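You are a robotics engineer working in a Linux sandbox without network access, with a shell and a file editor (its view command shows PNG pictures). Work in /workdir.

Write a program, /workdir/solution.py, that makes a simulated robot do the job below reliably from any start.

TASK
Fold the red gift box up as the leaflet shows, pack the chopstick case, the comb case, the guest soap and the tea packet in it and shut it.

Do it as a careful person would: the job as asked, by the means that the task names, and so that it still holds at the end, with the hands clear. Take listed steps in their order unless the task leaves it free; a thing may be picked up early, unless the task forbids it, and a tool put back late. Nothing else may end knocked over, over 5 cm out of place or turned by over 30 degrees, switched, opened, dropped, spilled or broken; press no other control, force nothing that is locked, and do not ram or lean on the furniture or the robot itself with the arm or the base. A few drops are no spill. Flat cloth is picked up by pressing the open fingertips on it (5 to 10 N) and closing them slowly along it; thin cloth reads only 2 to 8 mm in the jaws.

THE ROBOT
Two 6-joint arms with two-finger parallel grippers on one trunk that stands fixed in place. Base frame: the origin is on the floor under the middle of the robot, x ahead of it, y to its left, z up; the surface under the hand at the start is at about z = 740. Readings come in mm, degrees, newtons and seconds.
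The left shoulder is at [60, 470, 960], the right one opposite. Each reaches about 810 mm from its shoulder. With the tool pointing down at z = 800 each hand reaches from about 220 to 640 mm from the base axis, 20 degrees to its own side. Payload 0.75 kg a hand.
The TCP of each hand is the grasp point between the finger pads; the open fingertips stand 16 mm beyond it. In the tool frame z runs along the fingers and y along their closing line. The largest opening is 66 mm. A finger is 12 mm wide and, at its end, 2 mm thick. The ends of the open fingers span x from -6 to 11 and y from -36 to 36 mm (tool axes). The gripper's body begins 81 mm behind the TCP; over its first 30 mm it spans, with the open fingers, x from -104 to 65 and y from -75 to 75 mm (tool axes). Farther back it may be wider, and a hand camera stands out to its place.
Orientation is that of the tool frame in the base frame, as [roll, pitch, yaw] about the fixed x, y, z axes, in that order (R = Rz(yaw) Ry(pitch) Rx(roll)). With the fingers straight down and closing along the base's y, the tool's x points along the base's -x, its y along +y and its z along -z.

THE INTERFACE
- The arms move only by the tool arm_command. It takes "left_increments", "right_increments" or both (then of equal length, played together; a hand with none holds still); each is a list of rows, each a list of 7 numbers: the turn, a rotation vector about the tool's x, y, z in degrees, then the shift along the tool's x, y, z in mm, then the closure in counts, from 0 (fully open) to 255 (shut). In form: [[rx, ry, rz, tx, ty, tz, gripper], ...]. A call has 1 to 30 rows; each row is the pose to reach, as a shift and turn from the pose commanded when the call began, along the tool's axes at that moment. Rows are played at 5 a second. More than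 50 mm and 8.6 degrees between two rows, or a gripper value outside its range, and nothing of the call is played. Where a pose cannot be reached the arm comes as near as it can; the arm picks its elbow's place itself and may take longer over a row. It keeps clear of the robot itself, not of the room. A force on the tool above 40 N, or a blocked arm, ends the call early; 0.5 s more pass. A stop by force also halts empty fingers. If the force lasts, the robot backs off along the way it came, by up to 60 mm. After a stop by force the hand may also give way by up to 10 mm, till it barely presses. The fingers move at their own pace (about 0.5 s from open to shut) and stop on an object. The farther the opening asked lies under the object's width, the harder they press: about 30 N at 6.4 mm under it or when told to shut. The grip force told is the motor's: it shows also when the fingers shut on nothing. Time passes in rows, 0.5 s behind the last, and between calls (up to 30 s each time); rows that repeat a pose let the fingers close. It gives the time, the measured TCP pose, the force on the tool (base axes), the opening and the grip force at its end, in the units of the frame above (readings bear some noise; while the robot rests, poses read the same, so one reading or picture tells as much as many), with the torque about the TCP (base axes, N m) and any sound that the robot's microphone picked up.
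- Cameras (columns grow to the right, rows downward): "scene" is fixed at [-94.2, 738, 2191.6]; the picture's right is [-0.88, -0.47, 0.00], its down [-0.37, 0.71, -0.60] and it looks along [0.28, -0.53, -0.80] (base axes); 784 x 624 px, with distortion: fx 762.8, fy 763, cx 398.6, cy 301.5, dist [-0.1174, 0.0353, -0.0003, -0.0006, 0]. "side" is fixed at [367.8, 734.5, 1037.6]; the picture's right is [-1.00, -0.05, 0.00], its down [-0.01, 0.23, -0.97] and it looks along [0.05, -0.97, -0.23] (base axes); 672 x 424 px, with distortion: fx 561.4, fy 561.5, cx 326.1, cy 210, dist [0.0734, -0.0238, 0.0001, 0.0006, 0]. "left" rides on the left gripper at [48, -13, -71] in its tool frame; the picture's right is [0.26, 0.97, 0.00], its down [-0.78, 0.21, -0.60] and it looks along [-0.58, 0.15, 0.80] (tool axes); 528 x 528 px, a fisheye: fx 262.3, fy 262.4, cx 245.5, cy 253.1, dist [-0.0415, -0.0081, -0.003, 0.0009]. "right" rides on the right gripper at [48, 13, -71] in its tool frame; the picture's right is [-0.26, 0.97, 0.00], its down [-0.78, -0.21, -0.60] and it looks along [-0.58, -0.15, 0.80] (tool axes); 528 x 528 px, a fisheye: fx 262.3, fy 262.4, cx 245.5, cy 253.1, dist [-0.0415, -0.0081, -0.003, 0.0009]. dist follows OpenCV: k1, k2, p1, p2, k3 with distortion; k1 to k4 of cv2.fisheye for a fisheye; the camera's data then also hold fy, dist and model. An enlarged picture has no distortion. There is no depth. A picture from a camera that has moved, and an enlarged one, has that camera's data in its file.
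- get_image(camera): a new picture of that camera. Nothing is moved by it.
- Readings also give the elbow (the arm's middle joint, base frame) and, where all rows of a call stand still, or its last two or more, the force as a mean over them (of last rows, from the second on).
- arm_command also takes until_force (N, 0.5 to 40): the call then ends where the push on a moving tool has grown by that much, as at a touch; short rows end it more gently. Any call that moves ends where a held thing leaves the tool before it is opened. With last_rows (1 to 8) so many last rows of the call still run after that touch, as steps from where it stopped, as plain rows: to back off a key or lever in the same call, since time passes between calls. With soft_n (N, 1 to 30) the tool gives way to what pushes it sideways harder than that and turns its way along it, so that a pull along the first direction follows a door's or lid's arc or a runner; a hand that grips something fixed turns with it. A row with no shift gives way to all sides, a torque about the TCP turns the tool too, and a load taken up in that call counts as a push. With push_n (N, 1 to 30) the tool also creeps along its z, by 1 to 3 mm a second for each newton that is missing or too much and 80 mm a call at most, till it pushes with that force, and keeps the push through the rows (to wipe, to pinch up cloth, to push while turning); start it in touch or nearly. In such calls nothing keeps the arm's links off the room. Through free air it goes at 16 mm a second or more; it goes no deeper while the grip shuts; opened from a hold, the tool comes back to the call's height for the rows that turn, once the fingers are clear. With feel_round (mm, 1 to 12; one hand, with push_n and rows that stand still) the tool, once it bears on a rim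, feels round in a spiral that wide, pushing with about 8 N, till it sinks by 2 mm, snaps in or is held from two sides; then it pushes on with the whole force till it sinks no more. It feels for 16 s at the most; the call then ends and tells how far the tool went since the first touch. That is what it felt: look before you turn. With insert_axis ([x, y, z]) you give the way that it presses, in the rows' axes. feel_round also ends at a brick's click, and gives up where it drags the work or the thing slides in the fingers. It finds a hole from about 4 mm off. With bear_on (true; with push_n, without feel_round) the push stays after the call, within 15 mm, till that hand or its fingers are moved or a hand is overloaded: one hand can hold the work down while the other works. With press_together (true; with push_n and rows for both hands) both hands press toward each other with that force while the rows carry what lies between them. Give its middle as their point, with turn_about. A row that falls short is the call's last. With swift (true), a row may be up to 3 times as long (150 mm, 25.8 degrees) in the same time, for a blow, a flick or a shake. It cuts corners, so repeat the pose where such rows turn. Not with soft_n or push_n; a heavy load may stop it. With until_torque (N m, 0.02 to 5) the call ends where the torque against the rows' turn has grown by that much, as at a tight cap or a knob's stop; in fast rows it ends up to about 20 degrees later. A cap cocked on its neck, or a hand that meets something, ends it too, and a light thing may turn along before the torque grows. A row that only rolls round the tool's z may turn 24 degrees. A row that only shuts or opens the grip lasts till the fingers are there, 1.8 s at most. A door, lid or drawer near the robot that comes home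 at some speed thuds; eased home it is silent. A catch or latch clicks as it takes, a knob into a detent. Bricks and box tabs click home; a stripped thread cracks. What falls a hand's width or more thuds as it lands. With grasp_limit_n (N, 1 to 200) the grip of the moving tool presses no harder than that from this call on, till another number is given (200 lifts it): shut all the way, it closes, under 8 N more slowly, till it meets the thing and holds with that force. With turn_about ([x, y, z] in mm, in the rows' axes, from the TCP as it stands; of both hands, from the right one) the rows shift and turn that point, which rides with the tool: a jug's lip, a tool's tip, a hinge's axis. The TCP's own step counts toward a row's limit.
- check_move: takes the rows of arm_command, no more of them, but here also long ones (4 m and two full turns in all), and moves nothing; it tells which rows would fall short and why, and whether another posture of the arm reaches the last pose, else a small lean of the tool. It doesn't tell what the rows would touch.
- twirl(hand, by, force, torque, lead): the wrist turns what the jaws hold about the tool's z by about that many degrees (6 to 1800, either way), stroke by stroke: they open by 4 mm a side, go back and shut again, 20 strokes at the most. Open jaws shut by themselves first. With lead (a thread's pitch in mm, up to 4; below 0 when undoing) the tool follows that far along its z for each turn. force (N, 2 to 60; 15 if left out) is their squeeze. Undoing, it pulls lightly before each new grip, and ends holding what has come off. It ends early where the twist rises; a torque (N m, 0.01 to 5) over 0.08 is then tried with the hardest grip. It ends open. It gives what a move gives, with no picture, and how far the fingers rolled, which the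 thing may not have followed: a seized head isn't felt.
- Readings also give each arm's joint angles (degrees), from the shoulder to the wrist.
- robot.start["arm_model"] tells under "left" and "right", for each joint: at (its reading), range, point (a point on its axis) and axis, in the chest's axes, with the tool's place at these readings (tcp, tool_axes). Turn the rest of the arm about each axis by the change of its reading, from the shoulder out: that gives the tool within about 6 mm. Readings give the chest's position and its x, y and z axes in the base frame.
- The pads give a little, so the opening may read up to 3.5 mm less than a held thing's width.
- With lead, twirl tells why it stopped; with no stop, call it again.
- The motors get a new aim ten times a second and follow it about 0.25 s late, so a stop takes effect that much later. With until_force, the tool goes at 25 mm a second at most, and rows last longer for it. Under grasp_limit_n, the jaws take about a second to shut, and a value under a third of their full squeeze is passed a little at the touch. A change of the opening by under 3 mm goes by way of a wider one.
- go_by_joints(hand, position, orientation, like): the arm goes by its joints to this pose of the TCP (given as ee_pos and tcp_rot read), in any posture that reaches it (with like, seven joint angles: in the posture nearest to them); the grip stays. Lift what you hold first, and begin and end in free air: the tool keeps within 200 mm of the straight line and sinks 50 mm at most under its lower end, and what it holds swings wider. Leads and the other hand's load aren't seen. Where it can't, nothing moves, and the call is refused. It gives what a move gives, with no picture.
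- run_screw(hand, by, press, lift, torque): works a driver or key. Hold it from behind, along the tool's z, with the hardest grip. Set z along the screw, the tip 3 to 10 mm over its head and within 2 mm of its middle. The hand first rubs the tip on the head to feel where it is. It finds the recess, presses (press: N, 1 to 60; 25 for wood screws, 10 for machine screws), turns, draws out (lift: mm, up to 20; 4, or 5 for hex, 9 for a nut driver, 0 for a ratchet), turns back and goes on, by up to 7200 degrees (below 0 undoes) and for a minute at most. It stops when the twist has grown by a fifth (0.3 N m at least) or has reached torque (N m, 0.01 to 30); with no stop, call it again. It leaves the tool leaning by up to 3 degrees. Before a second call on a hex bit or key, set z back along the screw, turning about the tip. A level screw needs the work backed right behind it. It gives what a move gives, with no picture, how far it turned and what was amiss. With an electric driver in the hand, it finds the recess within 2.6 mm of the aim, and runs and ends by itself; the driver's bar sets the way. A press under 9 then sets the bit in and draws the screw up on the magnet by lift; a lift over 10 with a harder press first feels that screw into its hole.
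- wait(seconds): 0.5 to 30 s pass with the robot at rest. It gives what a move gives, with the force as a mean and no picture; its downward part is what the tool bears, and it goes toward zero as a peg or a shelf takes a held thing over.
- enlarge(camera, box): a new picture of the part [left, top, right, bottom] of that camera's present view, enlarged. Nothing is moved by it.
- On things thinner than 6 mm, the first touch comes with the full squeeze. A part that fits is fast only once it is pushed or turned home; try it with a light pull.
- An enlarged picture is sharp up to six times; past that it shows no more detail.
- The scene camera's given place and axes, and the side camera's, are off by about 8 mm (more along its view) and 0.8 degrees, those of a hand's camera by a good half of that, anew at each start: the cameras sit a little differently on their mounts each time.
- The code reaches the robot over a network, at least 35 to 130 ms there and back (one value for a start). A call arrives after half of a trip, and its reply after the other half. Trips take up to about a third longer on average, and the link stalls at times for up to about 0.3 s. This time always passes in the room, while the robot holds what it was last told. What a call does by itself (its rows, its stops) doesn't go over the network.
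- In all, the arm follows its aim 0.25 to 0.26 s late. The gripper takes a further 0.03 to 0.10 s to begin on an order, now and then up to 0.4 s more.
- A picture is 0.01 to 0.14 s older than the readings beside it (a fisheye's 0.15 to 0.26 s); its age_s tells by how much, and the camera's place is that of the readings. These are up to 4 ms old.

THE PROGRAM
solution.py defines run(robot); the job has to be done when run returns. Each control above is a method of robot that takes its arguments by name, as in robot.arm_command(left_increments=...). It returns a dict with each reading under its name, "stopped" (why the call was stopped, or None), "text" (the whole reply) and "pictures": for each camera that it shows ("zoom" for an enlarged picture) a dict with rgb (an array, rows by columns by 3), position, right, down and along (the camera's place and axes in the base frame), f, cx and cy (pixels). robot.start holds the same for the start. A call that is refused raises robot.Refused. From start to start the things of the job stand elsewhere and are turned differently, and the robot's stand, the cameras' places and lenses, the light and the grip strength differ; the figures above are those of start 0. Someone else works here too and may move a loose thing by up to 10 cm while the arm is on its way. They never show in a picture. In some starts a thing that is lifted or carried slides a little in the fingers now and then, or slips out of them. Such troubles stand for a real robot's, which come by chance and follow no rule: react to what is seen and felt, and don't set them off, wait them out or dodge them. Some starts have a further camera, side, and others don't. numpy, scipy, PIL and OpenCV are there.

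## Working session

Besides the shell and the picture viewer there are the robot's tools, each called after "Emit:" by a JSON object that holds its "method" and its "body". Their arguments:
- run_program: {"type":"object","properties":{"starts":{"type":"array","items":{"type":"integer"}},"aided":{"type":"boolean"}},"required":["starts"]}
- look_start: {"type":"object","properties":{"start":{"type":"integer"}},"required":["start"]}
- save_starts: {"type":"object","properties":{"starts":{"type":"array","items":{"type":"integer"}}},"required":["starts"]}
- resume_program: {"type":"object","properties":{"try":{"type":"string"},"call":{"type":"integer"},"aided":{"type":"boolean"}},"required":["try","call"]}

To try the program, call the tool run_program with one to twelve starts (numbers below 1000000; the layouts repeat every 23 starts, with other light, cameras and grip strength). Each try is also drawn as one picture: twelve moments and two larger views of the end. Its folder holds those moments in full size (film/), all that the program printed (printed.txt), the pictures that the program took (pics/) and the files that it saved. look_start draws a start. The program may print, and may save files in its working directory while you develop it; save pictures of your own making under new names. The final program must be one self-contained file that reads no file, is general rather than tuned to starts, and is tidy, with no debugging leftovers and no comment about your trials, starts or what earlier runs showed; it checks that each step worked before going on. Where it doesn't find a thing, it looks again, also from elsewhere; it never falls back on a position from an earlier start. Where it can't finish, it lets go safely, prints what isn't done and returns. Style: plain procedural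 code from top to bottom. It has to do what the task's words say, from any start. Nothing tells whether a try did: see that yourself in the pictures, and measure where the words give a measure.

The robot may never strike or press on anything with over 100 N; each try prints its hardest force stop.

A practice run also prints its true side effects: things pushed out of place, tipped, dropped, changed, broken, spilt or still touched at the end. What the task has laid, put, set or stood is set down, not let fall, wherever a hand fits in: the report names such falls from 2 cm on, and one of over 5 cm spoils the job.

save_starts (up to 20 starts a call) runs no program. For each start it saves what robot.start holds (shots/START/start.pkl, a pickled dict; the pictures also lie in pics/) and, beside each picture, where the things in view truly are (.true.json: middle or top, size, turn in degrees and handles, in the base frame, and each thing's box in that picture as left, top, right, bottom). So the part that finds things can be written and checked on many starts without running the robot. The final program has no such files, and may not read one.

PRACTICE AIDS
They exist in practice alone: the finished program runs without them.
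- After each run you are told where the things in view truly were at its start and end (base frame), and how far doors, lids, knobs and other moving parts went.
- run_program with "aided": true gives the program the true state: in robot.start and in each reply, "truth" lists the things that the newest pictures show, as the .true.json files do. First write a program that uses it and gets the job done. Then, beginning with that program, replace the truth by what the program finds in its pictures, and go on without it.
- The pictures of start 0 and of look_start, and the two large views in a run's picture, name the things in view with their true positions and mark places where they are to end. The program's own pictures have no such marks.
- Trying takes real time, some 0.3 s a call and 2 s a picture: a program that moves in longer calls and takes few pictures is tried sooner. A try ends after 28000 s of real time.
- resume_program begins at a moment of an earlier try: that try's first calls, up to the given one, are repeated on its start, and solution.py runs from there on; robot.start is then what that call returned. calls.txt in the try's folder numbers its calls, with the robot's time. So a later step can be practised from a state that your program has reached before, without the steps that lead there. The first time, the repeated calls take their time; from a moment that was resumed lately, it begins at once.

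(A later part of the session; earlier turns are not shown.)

```bash
cd /workdir && ls runs/077_start183 runs/077_start183/film && cat runs/077_start183/printed.txt && tail -40 runs/077_start183/calls.txt | cut -c1-220; ls runs/077_start183/pics | tail -20
```

```text
runs/077_start183:
calls.txt
film
film.png
pics
printed.txt
solution.py

runs/077_start183/film:
00_0s.png
01_38s.png
02_74s.png
03_101s.png
04_149s.png
05_216s.png
06_337s.png
07_494s.png
08_648s.png
09_764s.png
10_894s.png
11_986s.png
trouble with the tea packet: the jaws did not close on it
Gave up: there is no way to pack the tea packet.
Not done: pack things, fold tuck, fold left wing, fold right wing, close box.
514 926.1 s arm_command
515 928.1 s arm_command
516 929.2 s wait
517 929.4 s enlarge
518 929.5 s get_image
519 933.2 s arm_command
520 934.4 s wait
521 934.5 s get_image
522 935.9 s arm_command
523 937.6 s arm_command
524 939.6 s arm_command
525 941.1 s arm_command
526 942.6 s arm_command
527 944.0 s arm_command
528 945.7 s arm_command
529 946.9 s arm_command
530 948.6 s arm_command
531 949.8 s arm_command
532 951.0 s wait
533 951.1 s get_image
534 956.8 s arm_command
535 957.9 s wait
536 958.0 s get_image
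537 959.4 s arm_command
538 961.0 s arm_command
539 964.3 s arm_command
540 965.3 s arm_command
541 967.2 s arm_command
542 972.8 s arm_command
543 973.9 s wait
544 974.0 s get_image
545 974.2 s get_image
546 975.4 s arm_command
547 977.2 s arm_command
548 978.1 s arm_command
549 980.1 s arm_command
550 981.2 s arm_command
551 983.0 s arm_command
552 983.9 s arm_command
553 985.9 s arm_command
550_left.json
550_left.png
553_left.json
553_left.png
565_left.json
565_left.png
569_zoom.json
569_zoom.png
570_left.json
570_left.png
573_right.json
573_right.png
586_right.json
586_right.png
589_right.json
589_right.png
597_right.json
597_right.png
598_scene.json
598_scene.png
```

```bash
cd /workdir && cat src/f_things.py && ls runs/076_start161
```

```text
# ---------------------------------------------------------------- the things on the table

# name: length, width, height
ITEMS = {'guest soap': (62, 40, 18), 'tea packet': (58, 42, 18), 'comb case': (85, 36, 16),
         'chopstick case': (140, 26, 17)}
# name: x, y, yaw of each that lies on the table
LYING = {}


def colours(picture):
    """Masks of the pixels that look like the bare table and like each of the things to pack."""
    if 'colours' not in picture:
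        f = np.log(cv2.GaussianBlur(picture['rgb'].astype(np.float32), (0, 0), 0.8) + 3)
        f = np.stack([f[..., 1], f[..., 0] - f[..., 1], f[..., 2] - f[..., 1]], -1)
        table = top_view(picture, f, 0)[10:150:2, 40:340:2].reshape(-1, 3)
        table = table[table[:, 0] > np.percentile(table[table[:, 0] > 0, 0], 90) - 0.3]
        light, red, blue = np.moveaxis(f - np.median(table, axis=0), -1, 0)
        slope = cv2.morphologyEx(light, cv2.MORPH_GRADIENT, np.ones((3, 3)))
        uneven, rimmed = (cv2.morphologyEx(np.uint8(slope > least), cv2.MORPH_CLOSE, np.ones((size, size)))
                          for least, size in ((0.07, 9), (0.15, 25 if picture['camera'] in SIDE else 1)))
        may_be_glare = cv2.erode(rimmed, np.ones((5, 5))) > 0
        masks = {'table': (light > -0.6) & (np.abs(red) < 0.1) & (np.abs(blue) < 0.12) & ~may_be_glare,
                 'bare': (light > -0.6) & (np.abs(red) < 0.07) & (np.abs(blue) < 0.055) & (uneven == 0),
                 'guest soap': (red > 0.14) & (blue > 0.08) & (blue > 0.25 * red),
                 'tea packet': (blue < -0.5) & (red < 0.55) & (light > -1),
                 'comb case': (red < -0.3) & (blue < 0.1),
                 'chopstick case': (np.abs(red) < 0.4) & ((light < -0.8) | ((blue > 0.12) & (red < 0.05))),
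                 'card': (red > 0.55) & (np.abs(blue) < 0.4)}
        seen = ~ARM[picture['camera']]['blind'] if picture['camera'] in SIDE else True
        picture['colours'] = {name: np.float32(mask & seen) for name, mask in masks.items()}
    return picture['colours']


def footprint(name, place=(0, 0, 0), margin=0):
    """The corners of a lying thing's outline."""
    half = vec(*ITEMS[name][:2]) / 2 + margin
    return vec((1, 1), (-1, 1), (-1, -1), (1, -1)) * half @ rot(Z, place[2])[:2, :2].T + place[:2]


def cover(name, pictures, place, floor=0):
    """How many pixels of a thing's colour, and how many of the table's or the card's, it would cover at a place."""
    corners = np.vstack([np.c_[footprint(name, place), [TABLE + floor + z] * 4] for z in (0, ITEMS[name][2])])
    total = np.zeros(3)
    for picture in pictures:
        hull = cv2.convexHull(np.float32(project(picture, corners)))[:, 0]
        low, high = np.int32(np.clip([hull.min(0), hull.max(0) + 2], 0, picture['rgb'].shape[1::-1]))
        if np.all(high > low):
            mask = np.zeros((high - low)[::-1], np.uint8)
            cv2.fillConvexPoly(mask, np.int32(16 * (hull - low)), 1, shift=4)
            total += [(colours(picture)[n][low[1]:high[1], low[0]:high[0]] * mask).sum() for n in (name, 'table', 'card')]
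    return total


def find_item(name, pictures, near=None, strict=True):
    """Where a thing lies, as x, y, yaw, searched for everywhere or near a place; None if it does not show."""
    shown, bare = (np.sum([top_view(p, sum(colours(p)[n] for n in names), ITEMS[name][2] / 2) for p in pictures], 0)
                   for names in ([name], ['table', 'card']))
    allowed = (GRID[..., 0] > 230) & (near is None or np.linalg.norm(GRID[..., :2] - near[:2], axis=2) < 150)
    score, *place = best_place((shown - bare) / (shown + bare + 0.2), [(-1, footprint(name, margin=9)), (1, footprint(name))],
                               range(0, 180, 10), allowed)
    place = vec(*place)
    for step in (4, 4, 2, 2, 1, 1, 0.5):
        for axis in np.eye(3):
            place = max((place + k * step * axis for k in (0, -1, 1)), key=lambda option: cover(name, pictures, option) @ (1, -1, -1))
    pixels = cover(name, pictures, place)
    found_item(name, pictures, score, pixels[0] / (pixels.sum() + 1), place)  #dev
    least = 0.2 if not strict else 0.38 if name == 'chopstick case' else 0.56
    return place if score > least and pixels[0] > pixels[1:].sum() else None


def note_moves(pictures):
    """Where the pictures show the bare table in a thing's place, find where it has got to."""
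    for name, place in LYING.items():
        own, table, _ = cover(name, pictures, place)
        found = find_item(name, pictures, place, strict=False) if table > own + 300 else None
        if found is not None:
            LYING[name] = found


def survey(pictures):
    """Find what stands on the table: the space above which no picture shows the bare table or the blank."""
    heights = np.arange(8, 230, 12)
    points = GRID[12::2, ::2, None] + heights[:, None] * Z
    bare, seen = np.zeros(points.shape[:3]), np.zeros(points.shape[:3])
    R, t = rim_frames(BOX)
    for picture in pictures:
        blank = silhouette(picture, np.einsum('nij,nj->ni', R, RIM_CORNER) + t, picture['pose'], 1)
        free = np.maximum(colours(picture)['bare'], cv2.dilate(colours(picture)['card'] * blank, np.ones((9, 9))))
        visible = np.float32(~ARM[picture['camera']]['blind']) if picture['camera'] in SIDE else np.ones_like(free)
        pixels = project(picture, points.reshape(len(points), -1, 3)).astype(np.float32)
        for total, values in ((bare, free), (seen, visible)):
            total += cv2.remap(values, pixels[..., 0], pixels[..., 1], cv2.INTER_NEAREST).reshape(total.shape)
    solid = np.logical_and.accumulate(bare <= 0.15 * seen, axis=2)
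    for name, place in LYING.items():
        solid[distance_to(name, place, points[:, :, 0]) < np.where(solid[:, :, 4], 9, 20)] = False
    STATE['solid'] = points[solid & ~binary_erosion(solid, border_value=1)]


def distance_to(name, place, points):
    """How far points lie from a lying thing, seen from above."""
    local = (points[..., :2] - place[:2]) @ rot(Z, place[2])[:2, :2]
    return np.linalg.norm(np.maximum(np.abs(local) - vec(*ITEMS[name][:2]) / 2, 0), axis=-1)
blind.pkl
calls.txt
cp_bring_near.pkl
cp_clear_the_way.pkl
cp_close_box.pkl
cp_crease_back.pkl
cp_crease_front.pkl
cp_fold_left_ears.pkl
cp_fold_left_wing.pkl
cp_fold_right_ears.pkl
cp_fold_right_wing.pkl
cp_fold_tuck.pkl
cp_lock_left_side.pkl
cp_lock_right_side.pkl
cp_pack_things.pkl
cp_place_blank.pkl
cp_raise_back.pkl
cp_raise_front.pkl
cp_raise_left_flap.pkl
cp_raise_right_flap.pkl
dev.txt
dump_0125.pkl
dump_0138.pkl
dump_0145.pkl
dump_0170.pkl
dump_0201.pkl
dump_0232.pkl
dump_0245.pkl
dump_0258.pkl
dump_0270.pkl
dump_0280.pkl
dump_0288.pkl
dump_0299.pkl
dump_0312.pkl
dump_0337.pkl
dump_0356.pkl
dump_0381.pkl
dump_0387.pkl
dump_0397.pkl
dump_0408.pkl
dump_0427.pkl
dump_0453.pkl
dump_0463.pkl
dump_0496.pkl
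dump_0518.pkl
dump_0539.pkl
dump_0558.pkl
dump_0567.pkl
dump_0578.pkl
dump_0599.pkl
dump_0607.pkl
dump_0616.pkl
dump_0637.pkl
dump_0645.pkl
dump_0663.pkl
dump_0671.pkl
dump_0678.pkl
dump_0683.pkl
film
film.png
item_0094.pkl
item_0106.pkl
item_0109.pkl
item_0121.pkl
item_0467.pkl
item_0476.pkl
item_0479.pkl
item_0499.pkl
item_0522.pkl
item_0542.pkl
log.pkl
pics
printed.txt
solution.py
survey_0091.pkl
```

View /workdir/runs/077_start183/film.png

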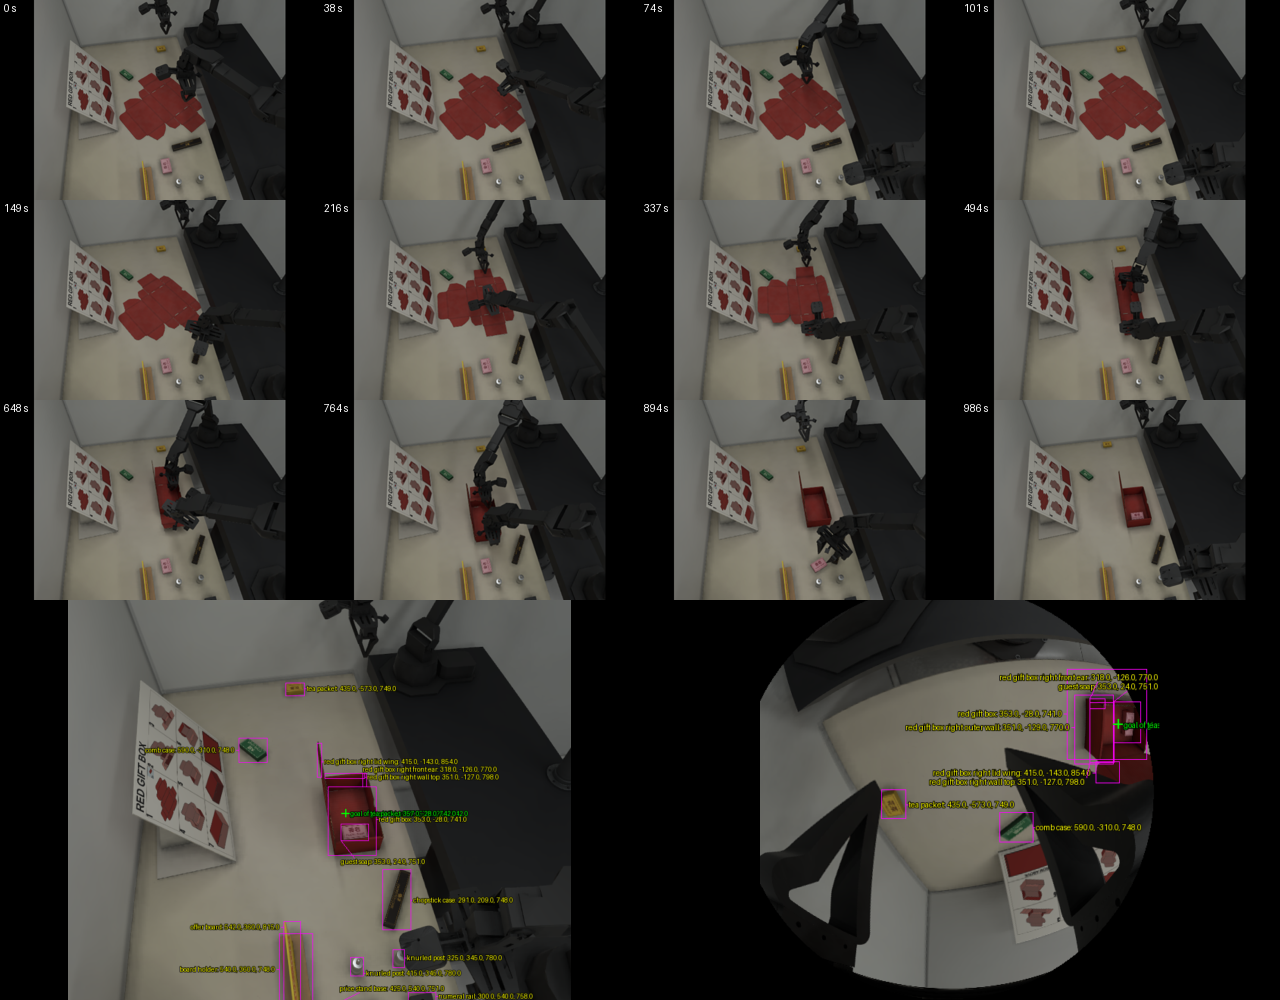

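View /workdir/runs/077_start183/pics/597_right.png

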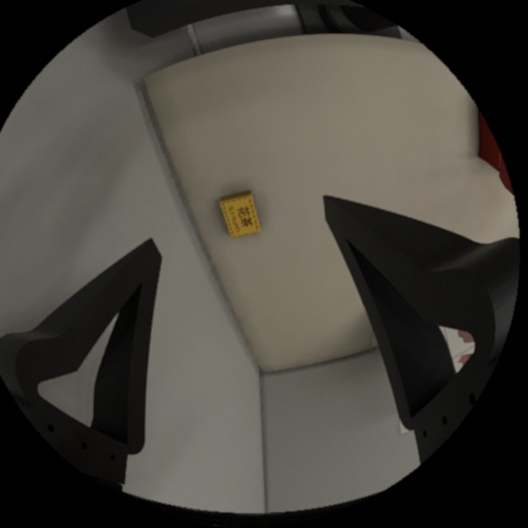

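View /workdir/runs/077_start183/pics/589_right.png

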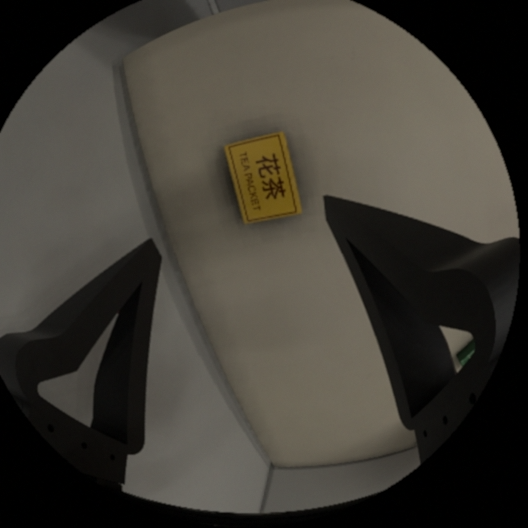

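```bash
cd /workdir && cat src/g_hold.py && cat src/b_arm.py
```

```text
# ---------------------------------------------------------------- holding, sliding and lifting the card

def way(u, v, w=0):
    """The room's direction for a direction in box axes."""
    return rot(Z, BOX['yaw']) @ vec(u, v, w)


def press(spots, force, grip=SHUT):
    """Set the fingertips on the card, {hand: (u, v, axes)}, and press with that force."""
    for hand, (u, v, R) in spots.items():
        travel(hand, at(u, v, 30), R, grip)
    move_both({hand: [(at(u, v, CARD + drop(R) - 0.5), R)] for hand, (u, v, R) in spots.items()}, 40)
    play({hand: [ARM[hand]['aim']] * 3 for hand in spots}, None, dict.fromkeys(spots, -force * Z))


def slide_path(goal):
    """Places of the blank from here to the goal; it comes away from the leaflet before it has turned far."""
    places = np.linspace(box_place(), goal, 6)
    places[:, 0] = np.minimum(places[:, 0], np.interp(range(6), (0, 2), places[[0, -1], 0]))
    return places


def slide_spot(hand, places):
    """Where and how a hand can press on the blank in all those places: u, v, axes."""
    s = SIDE[hand]
    spots = [(20 - 10 * s, s * v, tool(110 * s, tilt + 5 * s, -20 * s)) for tilt in (5, 17, 30) for v in (130, 160, 190)]
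    return max(spots, key=lambda spot: min(4, *[ease(hand, vec(x, y, TABLE) + rot(Z, yaw) @ vec(*spot[:2], 0), spot[2])
                                                for x, y, yaw in places]))


def slide_box(goal):
    """Draw the card over the table under both hands' fingertips."""
    places = slide_path(goal)
    press({hand: slide_spot(hand, places) for hand in SIDE}, 5)
    spots = {hand: in_box(tip(hand)[0]) * vec(1, 1, 0) for hand in SIDE}
    paths = {hand: [vec(x, y, aim(hand)[0][2]) + rot(Z, yaw) @ spots[hand] for x, y, yaw in places[1:]] for hand in SIDE}
    drags = {}
    for hand in SIDE:
        ahead = unit(paths[hand][-1] - aim(hand)[0])
        force = 11 - 5 * ahead @ unit(aim(hand)[0] - vec(60, 470 * SIDE[hand], TABLE))
        drags[hand] = force * (0.5 * ahead - Z)
    play({hand: [ARM[hand]['aim']] for hand in SIDE}, None, drags)
    move_together({hand: [(p, None) for p in paths[hand]] for hand in SIDE}, 40)
    move_together({hand: [(aim(hand)[0] + (paths[hand][-1] - tip(hand)[0]) * vec(1, 1, 0), None)] for hand in SIDE}, 25)
    left, right = tip('left')[0], tip('right')[0]
    line, was = left - right, spots['left'] - spots['right']
    yaw = np.degrees(np.arctan2(was[0], was[1]) - np.arctan2(line[0], line[1]))
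    centre = (left + right - rot(Z, yaw) @ (spots['left'] + spots['right'])) / 2
    BOX.update(x=centre[0], y=centre[1], yaw=yaw)
    let_go('left', 'right')


def let_go(*hands, height=40):
    """Take the push off without drawing the card along, and lift the hands."""
    for hand in hands:
        ARM[hand]['aim'] = read_joints(hand)
    play({hand: plan(hand, [(tip(hand)[0] + 2 * Z, None)], 10, 2) for hand in hands}, None, dict.fromkeys(hands, np.zeros(3)))
    move_both({hand: [(aim(hand)[0] + height * Z, None)] for hand in hands})


# ---------------------------------------------------------------- moving the arms

STATE = {}
ARM = {}
OPEN, SHUT = 0, 255
GIVE = vec(0.15, 0.16, 0.13, 0.6, 0.35, 1.0)


def counts(gap):
    """The gripper's closure for an opening in mm."""
    return int(round(255 * (1 - gap / 66)))


def begin(robot):
    STATE.update(robot=robot, reply=robot.start, clicks=0, carrying=None)
    STATE['scene error'] = np.zeros(6)
    for hand in SIDE:
        ARM[hand] = dict(offset=np.zeros(6), shift=np.zeros(3), mount=np.zeros(6), grip=OPEN,
                         band=vec(0.15, 0.82, 0.45, 0.27, 0.28, 0.3), sag=vec(0, 0.16, 0.11, 0.3, 0.3, 0),
                         heading=np.zeros(6), push=np.zeros(3), rests=[], adrift=False)
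        ARM[hand]['aim'] = ARM[hand]['sent'] = read_joints(hand)


def read_joints(hand):
    reply, s = STATE['reply'], -SIDE[hand]
    coarse = np.array(reply[hand + '_joint angles'], float)[[0, 1, 3, 4, 5, 6]] * vec(s, 1, 1, s, 1, s)
    R = Rotation.from_euler('xyz', reply[hand + '_tcp_rot'], degrees=True).as_matrix()
    fine = solve_joints(hand, np.array(reply[hand + '_ee_pos'], float), R, coarse)
    return coarse if fine is None else np.clip(fine, coarse - 0.06, coarse + 0.06)


def tip_at(hand, q):
    """True place and axes of the fingertips for the joint readings q."""
    p, R = chain(hand, q + ARM[hand]['offset'])[:2]
    return p + R @ TIP + ARM[hand]['shift'], R


def tip(hand):
    return tip_at(hand, read_joints(hand))


def aim(hand):
    return tip_at(hand, ARM[hand]['aim'])


def joints_for(hand, p, R, near=None):
    """Joint readings at which the fingertips truly have that pose; None if there are none."""
    arm = ARM[hand]
    near = vec(0, 0, 90, 0, 60, 0) if near is None else near + arm['offset']
    q = solve_joints(hand, p - R @ TIP - arm['shift'], R, near)
    if q is None:
        return None
    q = q - arm['offset']
    return q if np.all((q > LIMITS[:, 0] + 2) & (q < LIMITS[:, 1] - 1.5)) else None


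def ease(hand, p, R):
    """How far the joints stay from where the arm works badly, in degrees; below zero the pose is no good."""
    q = joints_for(hand, p, R)
    return -99 if q is None else min(q[2] - 35, q[4] - 22, 122 - q[4], 64 - q[1], 165 - abs(q[5]))


def jump(hand, p, R):
    """Go by the joints, which also makes the commanded pose known."""
    q = solve_joints(hand, p, R, vec(0, 0, 90, 0, 60, 0))
    angles = Rotation.from_matrix(R).as_euler('xyz', degrees=True)
    STATE['reply'] = STATE['robot'].go_by_joints(hand=hand, position=p.tolist(), orientation=angles.tolist(),
                                                 like=STATE['reply'][hand + '_joint angles'])
    ARM[hand].update(sent=q, aim=read_joints(hand), heading=np.zeros(6), adrift=False)


def regain(hand):
    """In free air, make the commanded pose known again if a stop has changed it."""
    if ARM[hand]['adrift']:
        jump(hand, *chain(hand, ARM[hand]['sent'])[:2])


def plan(hand, poses, speed, count=None):
    """Joint rows along straight pieces through the poses (place, axes), at speed mm/s."""
    q = ARM[hand]['aim']
    p, R = tip_at(hand, q)
    knots, times = [(p, R)], [0.0]
    for p1, R1 in poses:
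        R1 = R if R1 is None else R1
        seconds = max(np.linalg.norm(p1 - p) / min(speed, 150),
                      np.linalg.norm(turn_vector(R1 @ R.T)) / min(30, 0.6 * speed))
        p, R = np.asarray(p1, float), R1
        knots.append((p, R))
        times.append(times[-1] + seconds + 1e-6)
    rows = []
    for t in np.linspace(0, times[-1], (count or int(np.ceil(times[-1] * 5))) + 1)[1:]:
        k = min(np.searchsorted(times, t) - 1, len(times) - 2)
        (p0, R0), (p1, R1) = knots[k], knots[k + 1]
        s = (t - times[k]) / (times[k + 1] - times[k])
        q = joints_for(hand, p0 + s * (p1 - p0), turn(s * turn_vector(R1 @ R0.T)) @ R0, q)
        if q is None:
            raise Failed('the %s hand cannot reach %s' % (hand, np.round(p1)))
        rows.append(q)
    return rows


def split_long_rows(commands):
    result = {hand: [] for hand in commands}
    last = {hand: np.r_[ARM[hand]['sent'], rows[0][6]] for hand, rows in commands.items()}
    for row in zip(*commands.values()):
        pieces = 1
        for hand, q in zip(commands, row):
            (p0, R0), (p1, R1) = chain(hand, last[hand][:6])[:2], chain(hand, q[:6])[:2]
            size = max(np.linalg.norm(p1 - p0) / 46, np.linalg.norm(turn_vector(R1 @ R0.T)) / 8)
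            pieces = max(pieces, int(np.ceil(size)))
        for hand, q in zip(commands, row):
            result[hand].extend(np.linspace(last[hand], q, pieces + 1)[1:])
            last[hand] = q
    return result


def closures(start, end, count):
    """Closures for count rows, in even steps that are large enough for the fingers to take directly."""
    steps = int(np.clip(abs(end - start) // 13, 1, count))
    return start + (end - start) * np.ceil(np.linspace(0, steps, count + 1)[1:] - 1e-6) / steps


def play(rows, grips=None, pushes=None, gradual=False, **options):
    """Play joint rows {hand: rows}, each joint led by its friction and held up against its sag."""
    count = max(len(r) for r in rows.values())
    commands = {}
    for hand, qs in rows.items():
        arm, commands[hand] = ARM[hand], []
        grip = (grips or {}).get(hand, arm['grip'])
        jaws, arm['grip'] = closures(arm['grip'] if gradual else grip, grip, count), grip
        forces = np.linspace(arm['push'], (pushes or {}).get(hand, arm['push']), count + 1)[1:]
        for q, arm['push'], jaw in zip(list(qs) + [qs[-1]] * (count - len(qs)), forces, jaws):
            p, R, points, axes = chain(hand, q)
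            load = np.cross(axes, p + R @ TIP - points) @ arm['push'] / 1000
            arm['heading'] = np.clip(arm['heading'] + (q - arm['aim']) / 0.04, -1, 1)
            arm['aim'] = q
            lead = arm['heading'] * arm['band'] - arm['sag'] * gravity_torque(hand, q) + GIVE * load
            commands[hand].append(np.r_[q + lead, jaw])
    send(commands, **options)


def send(commands, **options):
    """Send rows of joint angles and closures {hand: rows} as the robot's increments."""
    commands = split_long_rows(commands)
    for first in range(0, len(next(iter(commands.values()))), 30):
        increments = {}
        for hand, rows in commands.items():
            p0, R0 = chain(hand, ARM[hand]['sent'])[:2]
            increments[hand + '_increments'] = []
            for row in rows[first:first + 30]:
                p, R = chain(hand, row[:6])[:2]
                increments[hand + '_increments'].append(
                    [*turn_vector(R0.T @ R).tolist(), *(R0.T @ (p - p0)).tolist(), int(round(row[6]))])
                ARM[hand]['sent'] = row[:6]
        reply = STATE['reply'] = STATE['robot'].arm_command(**increments, **options)
        STATE['clicks'] += sum(line.count('click') for line in reply['text'].splitlines() if 'heard' in line)
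        for hand in commands:
            ARM[hand]['adrift'] |= hand + ' hand out of reach' in reply['text']
        if reply['stopped']:
            go_on(commands, first, reply['stopped'])
            return


def go_on(commands, first, reason):
    """A stop resets both hands' commands. Card slipping from the jaws is no reason not to play the remaining rows."""
    wanted = {hand: np.r_[ARM[hand]['sent'], ARM[hand]['grip']] for hand in SIDE}
    for hand in SIDE:
        q = read_joints(hand)
        ARM[hand].update(sent=q - ARM[hand]['sag'] * gravity_torque(hand, q), adrift=True)
    row = re.search(r'row (\d+)', reason)
    if 'left the tool' not in reason or not row or STATE['carrying']:
        for hand in commands:
            ARM[hand].update(aim=read_joints(hand), heading=np.zeros(6), push=np.zeros(3))
        raise Stopped(reason)
    rest_of = {hand: rows[min(first + int(row[1]), len(rows) - 1):] for hand, rows in commands.items()}
    count = len(next(iter(rest_of.values())))
    send({hand: rest_of.get(hand, [wanted[hand]] * count) for hand in SIDE})


def move(hand, poses, speed=120, grip=None, push=None, gradual=False):
    play({hand: plan(hand, poses, speed)}, None if grip is None else {hand: grip},
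         None if push is None else {hand: push}, gradual)


def follow(hand, poses, speed):
    """Lead the fingertips through the poses against a load, making up each time for the lag that shows."""
    for p, R in poses:
        lag = aim(hand)[0] - tip(hand)[0]
        move(hand, [(p + lag * min(1, 16 / (np.linalg.norm(lag) + 1e-9)), R)], speed)
        rep('follow', hand, *STATE.get('watch', ()))  #dev


def even_rows(hand, poses):
    """Joint rows from here through the poses with all joints turning evenly; None if one is out of reach."""
    rows = [ARM[hand]['aim']]
    for p, R in poses:
        q = joints_for(hand, p, R)
        if q is None:
            return None
        count = max(np.abs(q - rows[-1]).max() / 7.5, np.linalg.norm(p - tip_at(hand, rows[-1])[0]) / 30)
        rows.extend([*np.linspace(rows[-1], q, int(count) + 2)[1:], q])
    return rows


def swing(hand, p, R, grip):
    """Go to a pose high over the table, turning the wrist as far as that takes."""
    rows = even_rows(hand, [(p, R)])
    if rows is None:
        raise Failed('the %s hand cannot reach %s' % (hand, np.round(p)))
    play({hand: rows[1:]}, {hand: grip})


def move_both(paths, speed=120, grips=None):
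    play({hand: plan(hand, poses, speed) for hand, poses in paths.items()}, grips)


def move_together(paths, speed):
    """Both hands set out and arrive at the same time."""
    count = max(len(plan(hand, poses, speed)) for hand, poses in paths.items())
    play({hand: plan(hand, poses, speed, count) for hand, poses in paths.items()})


def set_grip(hand, grip, **options):
    play({hand: [ARM[hand]['aim']] * 2}, {hand: grip}, **options)


def push(hand, force):
    """Lean on what the hand touches with this force, without going anywhere."""
    play({hand: [ARM[hand]['aim']] * 3}, None, {hand: force})


def withdraw(hand, distance, speed=120, grip=None):
    """Draw the hand back along its fingers."""
    p, R = aim(hand)
    move(hand, [(p - distance * R[:, 2], R)], speed, grip, np.zeros(3))


def note_rest(hand):
    """Learn the joints' friction and sag from where the arm has come to rest in free air."""
    arm, q = ARM[hand], read_joints(hand)
    arm['rests'].append((arm['sent'] - q, arm['heading'].copy(), gravity_torque(hand, q)))
    lag, heading, torque = (np.array(v) for v in zip(*arm['rests']))
    for j in (0, 1, 2, 4):
        A = np.vstack([np.stack([heading[:, j], -torque[:, j]], 1), [[0.7, 0], [0, 2.0]]])
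        b = np.r_[lag[:, j], 0.7 * arm['band'][j], 2.0 * arm['sag'][j]]
        arm['band'][j], arm['sag'][j] = np.linalg.lstsq(A, b, rcond=None)[0]


def rest(seconds=0.5):
    STATE['reply'] = STATE['robot'].wait(seconds=seconds)
```

```bash
cd /workdir && cat build.py dev/y2.py && cat /tmp/ed.py && grep -n "def tool" -A12 src/a_kin.py && grep -n "def ease" -A14 src/*.py
```

```text
import sys,glob
parts=[open(f).read() for f in sorted(glob.glob('/workdir/src/*.py'))]
if len(sys.argv)>1:
    parts.append(open('/workdir/dev/devtools.py').read())
    parts.append('RESUME=%r\n'%(sys.argv[2] if len(sys.argv)>2 else None))
    parts.append('SKIP=%r\n'%(sys.argv[2].split('cp_')[1][:-4] if len(sys.argv)>2 else None))
    parts.append(open(sys.argv[1]).read())
open('/workdir/solution.py','w').write(''.join(parts))
open('/workdir/dev/lib.py','w').write(''.join(l for f in sorted(glob.glob('/workdir/src/*.py')) for l in open(f) if not l.rstrip().endswith('#dev')))
compile(''.join(parts),'solution.py','exec')
def run(robot):
    import traceback
    boot(robot)
    try:
        for step in JOB:
            if phase(step.__name__): step()
        _print('DONE', round(STATE['reply']['clock']),'cpu',round(time.process_time()))
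    except Exception as e:
        if 'DRY' in globals(): raise
        print(traceback.format_exc()); _print('FAILED in', STATE['phase'], STATE['robot'].n, repr(e)[:200])
        dump('failed')
def sub(f,a,b):
    s=open('/workdir/src/'+f).read(); assert s.count(a)==1,(f,a,s.count(a)); open('/workdir/src/'+f,'w').write(s.replace(a,b))
67:def tool(azimuth, tilt, spin):
68-    """Fingers down, spun about the vertical, then the wrist leaned by tilt toward the azimuth."""
69-    a = np.radians(azimuth)
70-    return rot((-np.sin(a), np.cos(a), 0), tilt) @ rot(Z, spin) @ np.diag([-1.0, 1, -1])
71-
72-
73-def drop(R):
74-    """How far the lowest corner of the shut fingertips lies under their middle."""
75-    return 5 * abs(R[2, 0]) + 1.5 * abs(R[2, 1])
76-
77-
78-def chain(hand, q):
79-    """TCP place and axes, joint places and joint axes for joint angles q."""
src/b_arm.py:59:def ease(hand, p, R):
src/b_arm.py-60-    """How far the joints stay from where the arm works badly, in degrees; below zero the pose is no good."""
src/b_arm.py-61-    q = joints_for(hand, p, R)
src/b_arm.py-62-    return -99 if q is None else min(q[2] - 35, q[4] - 22, 122 - q[4], 64 - q[1], 165 - abs(q[5]))
src/b_arm.py-63-
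src/b_arm.py-64-
src/b_arm.py-65-def jump(hand, p, R):
src/b_arm.py-66-    """Go by the joints, which also makes the commanded pose known."""
src/b_arm.py-67-    q = solve_joints(hand, p, R, vec(0, 0, 90, 0, 60, 0))
src/b_arm.py-68-    angles = Rotation.from_matrix(R).as_euler('xyz', degrees=True)
src/b_arm.py-69-    STATE['reply'] = STATE['robot'].go_by_joints(hand=hand, position=p.tolist(), orientation=angles.tolist(),
src/b_arm.py-70-                                                 like=STATE['reply'][hand + '_joint angles'])
src/b_arm.py-71-    ARM[hand].update(sent=q, aim=read_joints(hand), heading=np.zeros(6), adrift=False)
src/b_arm.py-72-
src/b_arm.py-73-
```

```bash
cd /workdir && cmp solution.py dev/clean_077.py && echo same && cat dev/devtools.py | head -120
```

```text
same


# ---- dev only
import pickle, json, os, time
np.set_printoptions(precision=1, suppress=True, linewidth=200)
OVERRIDE=False
def short(n): return n.replace('left ','L').replace('right ','R').replace(' ','')
class Counting:
    def __init__(s, robot): s.r=robot; s.n=0; s.start=robot.start; s.Refused=robot.Refused; s.truth={}; s.log=[]; s.eat(robot.start)
    def eat(s, r):
        for t in r.get('truth') or []:
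            o=s.truth.get(t['name'])
            if o and 'centre' in t and 'now' not in t:
                d=np.linalg.norm(np.subtract(o['centre'],t['centre']))
                if t['name'] not in ('red gift box','knurled post') and d>4 and not STATE.get('carrying'): print('  MOVED',s.n,t['name'],o['centre'],o.get('yaw'),'->',t['centre'],t.get('yaw'))
                if t['name']=='red gift box' and (d>5 or abs(t['yaw']-o['yaw'])>2 or t['tilt']>2) and not STATE.get('mark','').startswith(('crease ','place_blank')): print('  BOXMOVED',s.n,STATE.get('mark'),o['centre'],o['yaw']+90,'->',t['centre'],t['yaw']+90,t['tilt'])
            s.truth[t['name'].replace('red gift box ','').replace(' wall','').replace('lid wing','wing').replace(' flap','')]=dict(t,n=s.n)
    def __getattr__(s, k):
        f=getattr(s.r,k)
        def g(**kw):
            s.n+=1; r=f(**kw); s.eat(r)
            if 'left_force' in r:
                old=STATE['reply']; STATE['reply']=r
                with open('log.pkl','ab') as fh: pickle.dump((s.n,k,{h:dict(sent=ARM[h]['sent'],aim=ARM[h]['aim'],heading=ARM[h]['heading'],q=read_joints(h),F=r[h+'_force'],T=r[h+'_ft_torque'],gap=r[h+'_finger_gap']) for h in SIDE}),fh)
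                STATE['reply']=old
            if r.get('stopped'): print('STOPPED', s.n, r['stopped'])
            for l in r['text'].split('\n'):
                if 'sound' in l or 'heard' in l or 'click' in l or 'short' in l: print('  TEXT', s.n, l)
            return r
        return g
def tbox():
    b=STATE['robot'].truth.get('red gift box'); return vec(*b['centre'][:2],b['yaw']+90) if b else np.full(3,np.nan)
def truth(label='', names=None):
    R=STATE['robot']; T=R.truth; b=T.get('red gift box')
    s=' '.join('%s=%.0f%s'%(short(n),t['now'],'' if t['n']>=R.n-1 else '?') for n,t in sorted(T.items()) if 'now' in t and (abs(t['now'])>1.5))
    print('[%d %.0fs] %s |'%(R.n,STATE['reply']['clock'],label), b and (b['centre'],b['yaw']+90,b['tilt']), s)
def checkpoint(name):
    R=STATE['robot']
    pickle.dump(dict(ARM=ARM,BOX=BOX,LYING=LYING,PARK=PARK,BLOCKED=BLOCKED,STATE={k:v for k,v in STATE.items() if k not in ('robot','reply')},n=R.n,truth=R.truth,start={'pictures':R.start['pictures']}),open('cp_%s.pkl'%name,'wb')); print('CHECKPOINT',name,R.n)
def restore(robot,path):
    d=pickle.load(open(path,'rb')); R=Counting(robot); begin(R); R.n=d['n']; R.truth=d['truth']; R.start=d['start']; r=STATE['reply']
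    [ARM[h].update(d['ARM'][h]) for h in SIDE]; BOX.update(d['BOX']); LYING.update(d['LYING']); PARK.update(d['PARK']); STATE.update(d['STATE']); STATE['robot']=R
    STATE['reply']=r if 'left_force' in r else R.wait(seconds=0.5)
def ang(name): return STATE['robot'].truth.get(name,{}).get('now')
def blend(name=None,to=None): STATE['blend']=name and (name,BOX.get(name,0),to)
def dry_clicks():
    if 'DRY' in globals(): STATE['clicks']=2
def packed(pics):
    out=[]
    for p in pics:
        p={a:b for a,b in p.items() if a not in ('red','green','evidence','colours')}; p['rgb']=cv2.imencode('.png',p['rgb'],[cv2.IMWRITE_PNG_COMPRESSION,1])[1]; out.append(p)
    return out
def save(kind,pics,**k):
    R=STATE['robot']
    pickle.dump(dict(mark=STATE.get('phase'),pics=packed(pics),BOX=dict(BOX),LYING=dict(LYING),truth=R.truth,n=R.n,frame=STATE.get('frame'),q={h:read_joints(h) for h in SIDE},ARM={h:{k:ARM[h].get(k) for k in ('offset','shift','mount','grip')} for h in SIDE},**k),open('%s_%04d.pkl'%(kind,R.n),'wb'))
def dump(label,hand=None):
    if 'DRY' in globals(): return
    save('dump',[zoom(at(30,0,50),270)]+([take(hand)] if hand else [take('scene'),take('left'),take('right')]),label=label); truth(label)
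def calibrated(pictures):
    STATE['frame']=box_place()-tbox(); print('frame',STATE['frame'],'views',[len(ARM[h]['views']) for h in SIDE],'park',PARK['left'])
    for h in SIDE: print('  ',h,ARM[h]['offset'],ARM[h]['shift'])
    pickle.dump({h:ARM[h]['blind'] for h in SIDE},open('blind.pkl','wb')); save('survey',pictures)
def looked(pictures,loose,before,x,agreed):
    R=STATE['robot']; T=R.truth; b=dict(zip(BOX,x)); save('dump',pictures,label='look',loose=loose,before=before,x=x)
    fresh=lambda n: n in T and T[n]['n']>=R.n-3
    print('[%d %.0fs] look %s n%d/%d'%(R.n,STATE['reply']['clock'],pictures[-1]['camera'],agreed.sum(),len(agreed)),x[:3],'err',x[:3]-tbox()-STATE['frame'],' '.join('%s %.0f/%s'%(short(n),b[n],'%.0f'%T[n]['now'] if fresh(n) else '?') for n in BOX if n in loose or (fresh(n) and abs(T[n]['now']-b[n])>6)))
    for n in loose:
        if OVERRIDE and fresh(n) and abs(T[n]['now']-BOX[n])>6 and 'top' not in n: print('  OVERRIDE',n); BOX[n]=T[n]['now']
def found_item(name,pictures,score,ratio,place):
    t=STATE['robot'].truth.get(name); e=place-vec(*t['centre'][:2],t['yaw'])-STATE['frame'] if t else np.zeros(3); e[2]=(e[2]+90)%180-90; e[:2]=e[:2]@rot(Z,place[2])[:2,:2]
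    print('  [%d] find %s %d pics %.2f %.2f'%(STATE['robot'].n,name,len(pictures),score,ratio),place,'err',e)
    if len(pictures)<4: save('item',pictures,name=name,place=place)
def travelled(hand,p,least,rows):
    if least>=5: (_print if 'DRY' in globals() else print)('  TRAVEL',STATE['robot'].n,STATE.get('mark'),hand,in_box(p),'lack %.0f'%least,rows and len(rows))
_print=print
def print(*a,**k):
    if 'DRY' in globals(): return
    with open('dev.txt','a') as f: _print(*a,file=f,**k)
def mark(name): STATE['mark']=name
def boot(robot):
    if RESUME: restore(robot,RESUME)
    else: begin(Counting(robot))
def rep(l,hand,*names):
    T=STATE['robot'].truth; b=T.get('red gift box',dict(centre=0,yaw=0,tilt=0)); r=STATE['reply']
    print('  [%d] %s'%(STATE['robot'].n,l),in_box(tip(hand)[0]),'F',rot(Z,-BOX['yaw'])@r[hand+'_force'],' '.join('%s=%s%s'%(short(n),ang(n),'' if T.get(n,{}).get('n',0)>=STATE['robot'].n else '?') for n in names),b['centre'],b['yaw']+90,b['tilt'],'gap',r[hand+'_finger_gap'])
def repf(l,hand): rep(l,hand,*[hand+' '+n for n in ('outer','top','inner')])
def phase(name):
    """checkpoint; True if the phase is to be run"""
    global SKIP
    if SKIP and name!=SKIP: return False
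    if not SKIP and 'DRY' not in globals() and name!='take_bearings': checkpoint(name)
    SKIP=None; mark(name); STATE['phase']=name; return True
def at_call(n):
    """after boot from a checkpoint: take the commanded state of a later call"""
    with open(os.path.dirname(RESUME)+'/log.pkl','rb') as f:
        while True:
            m,k,d=pickle.load(f)
            if m==n: break
    for h in SIDE: ARM[h].update(sent=d[h]['sent'],aim=d[h]['aim'],heading=d[h]['heading'])
    STATE['robot'].n=n
SABOTAGE=set()
def sabotage(k):
    if k in SABOTAGE: SABOTAGE.remove(k); raise Stopped('sabotage '+k)
```

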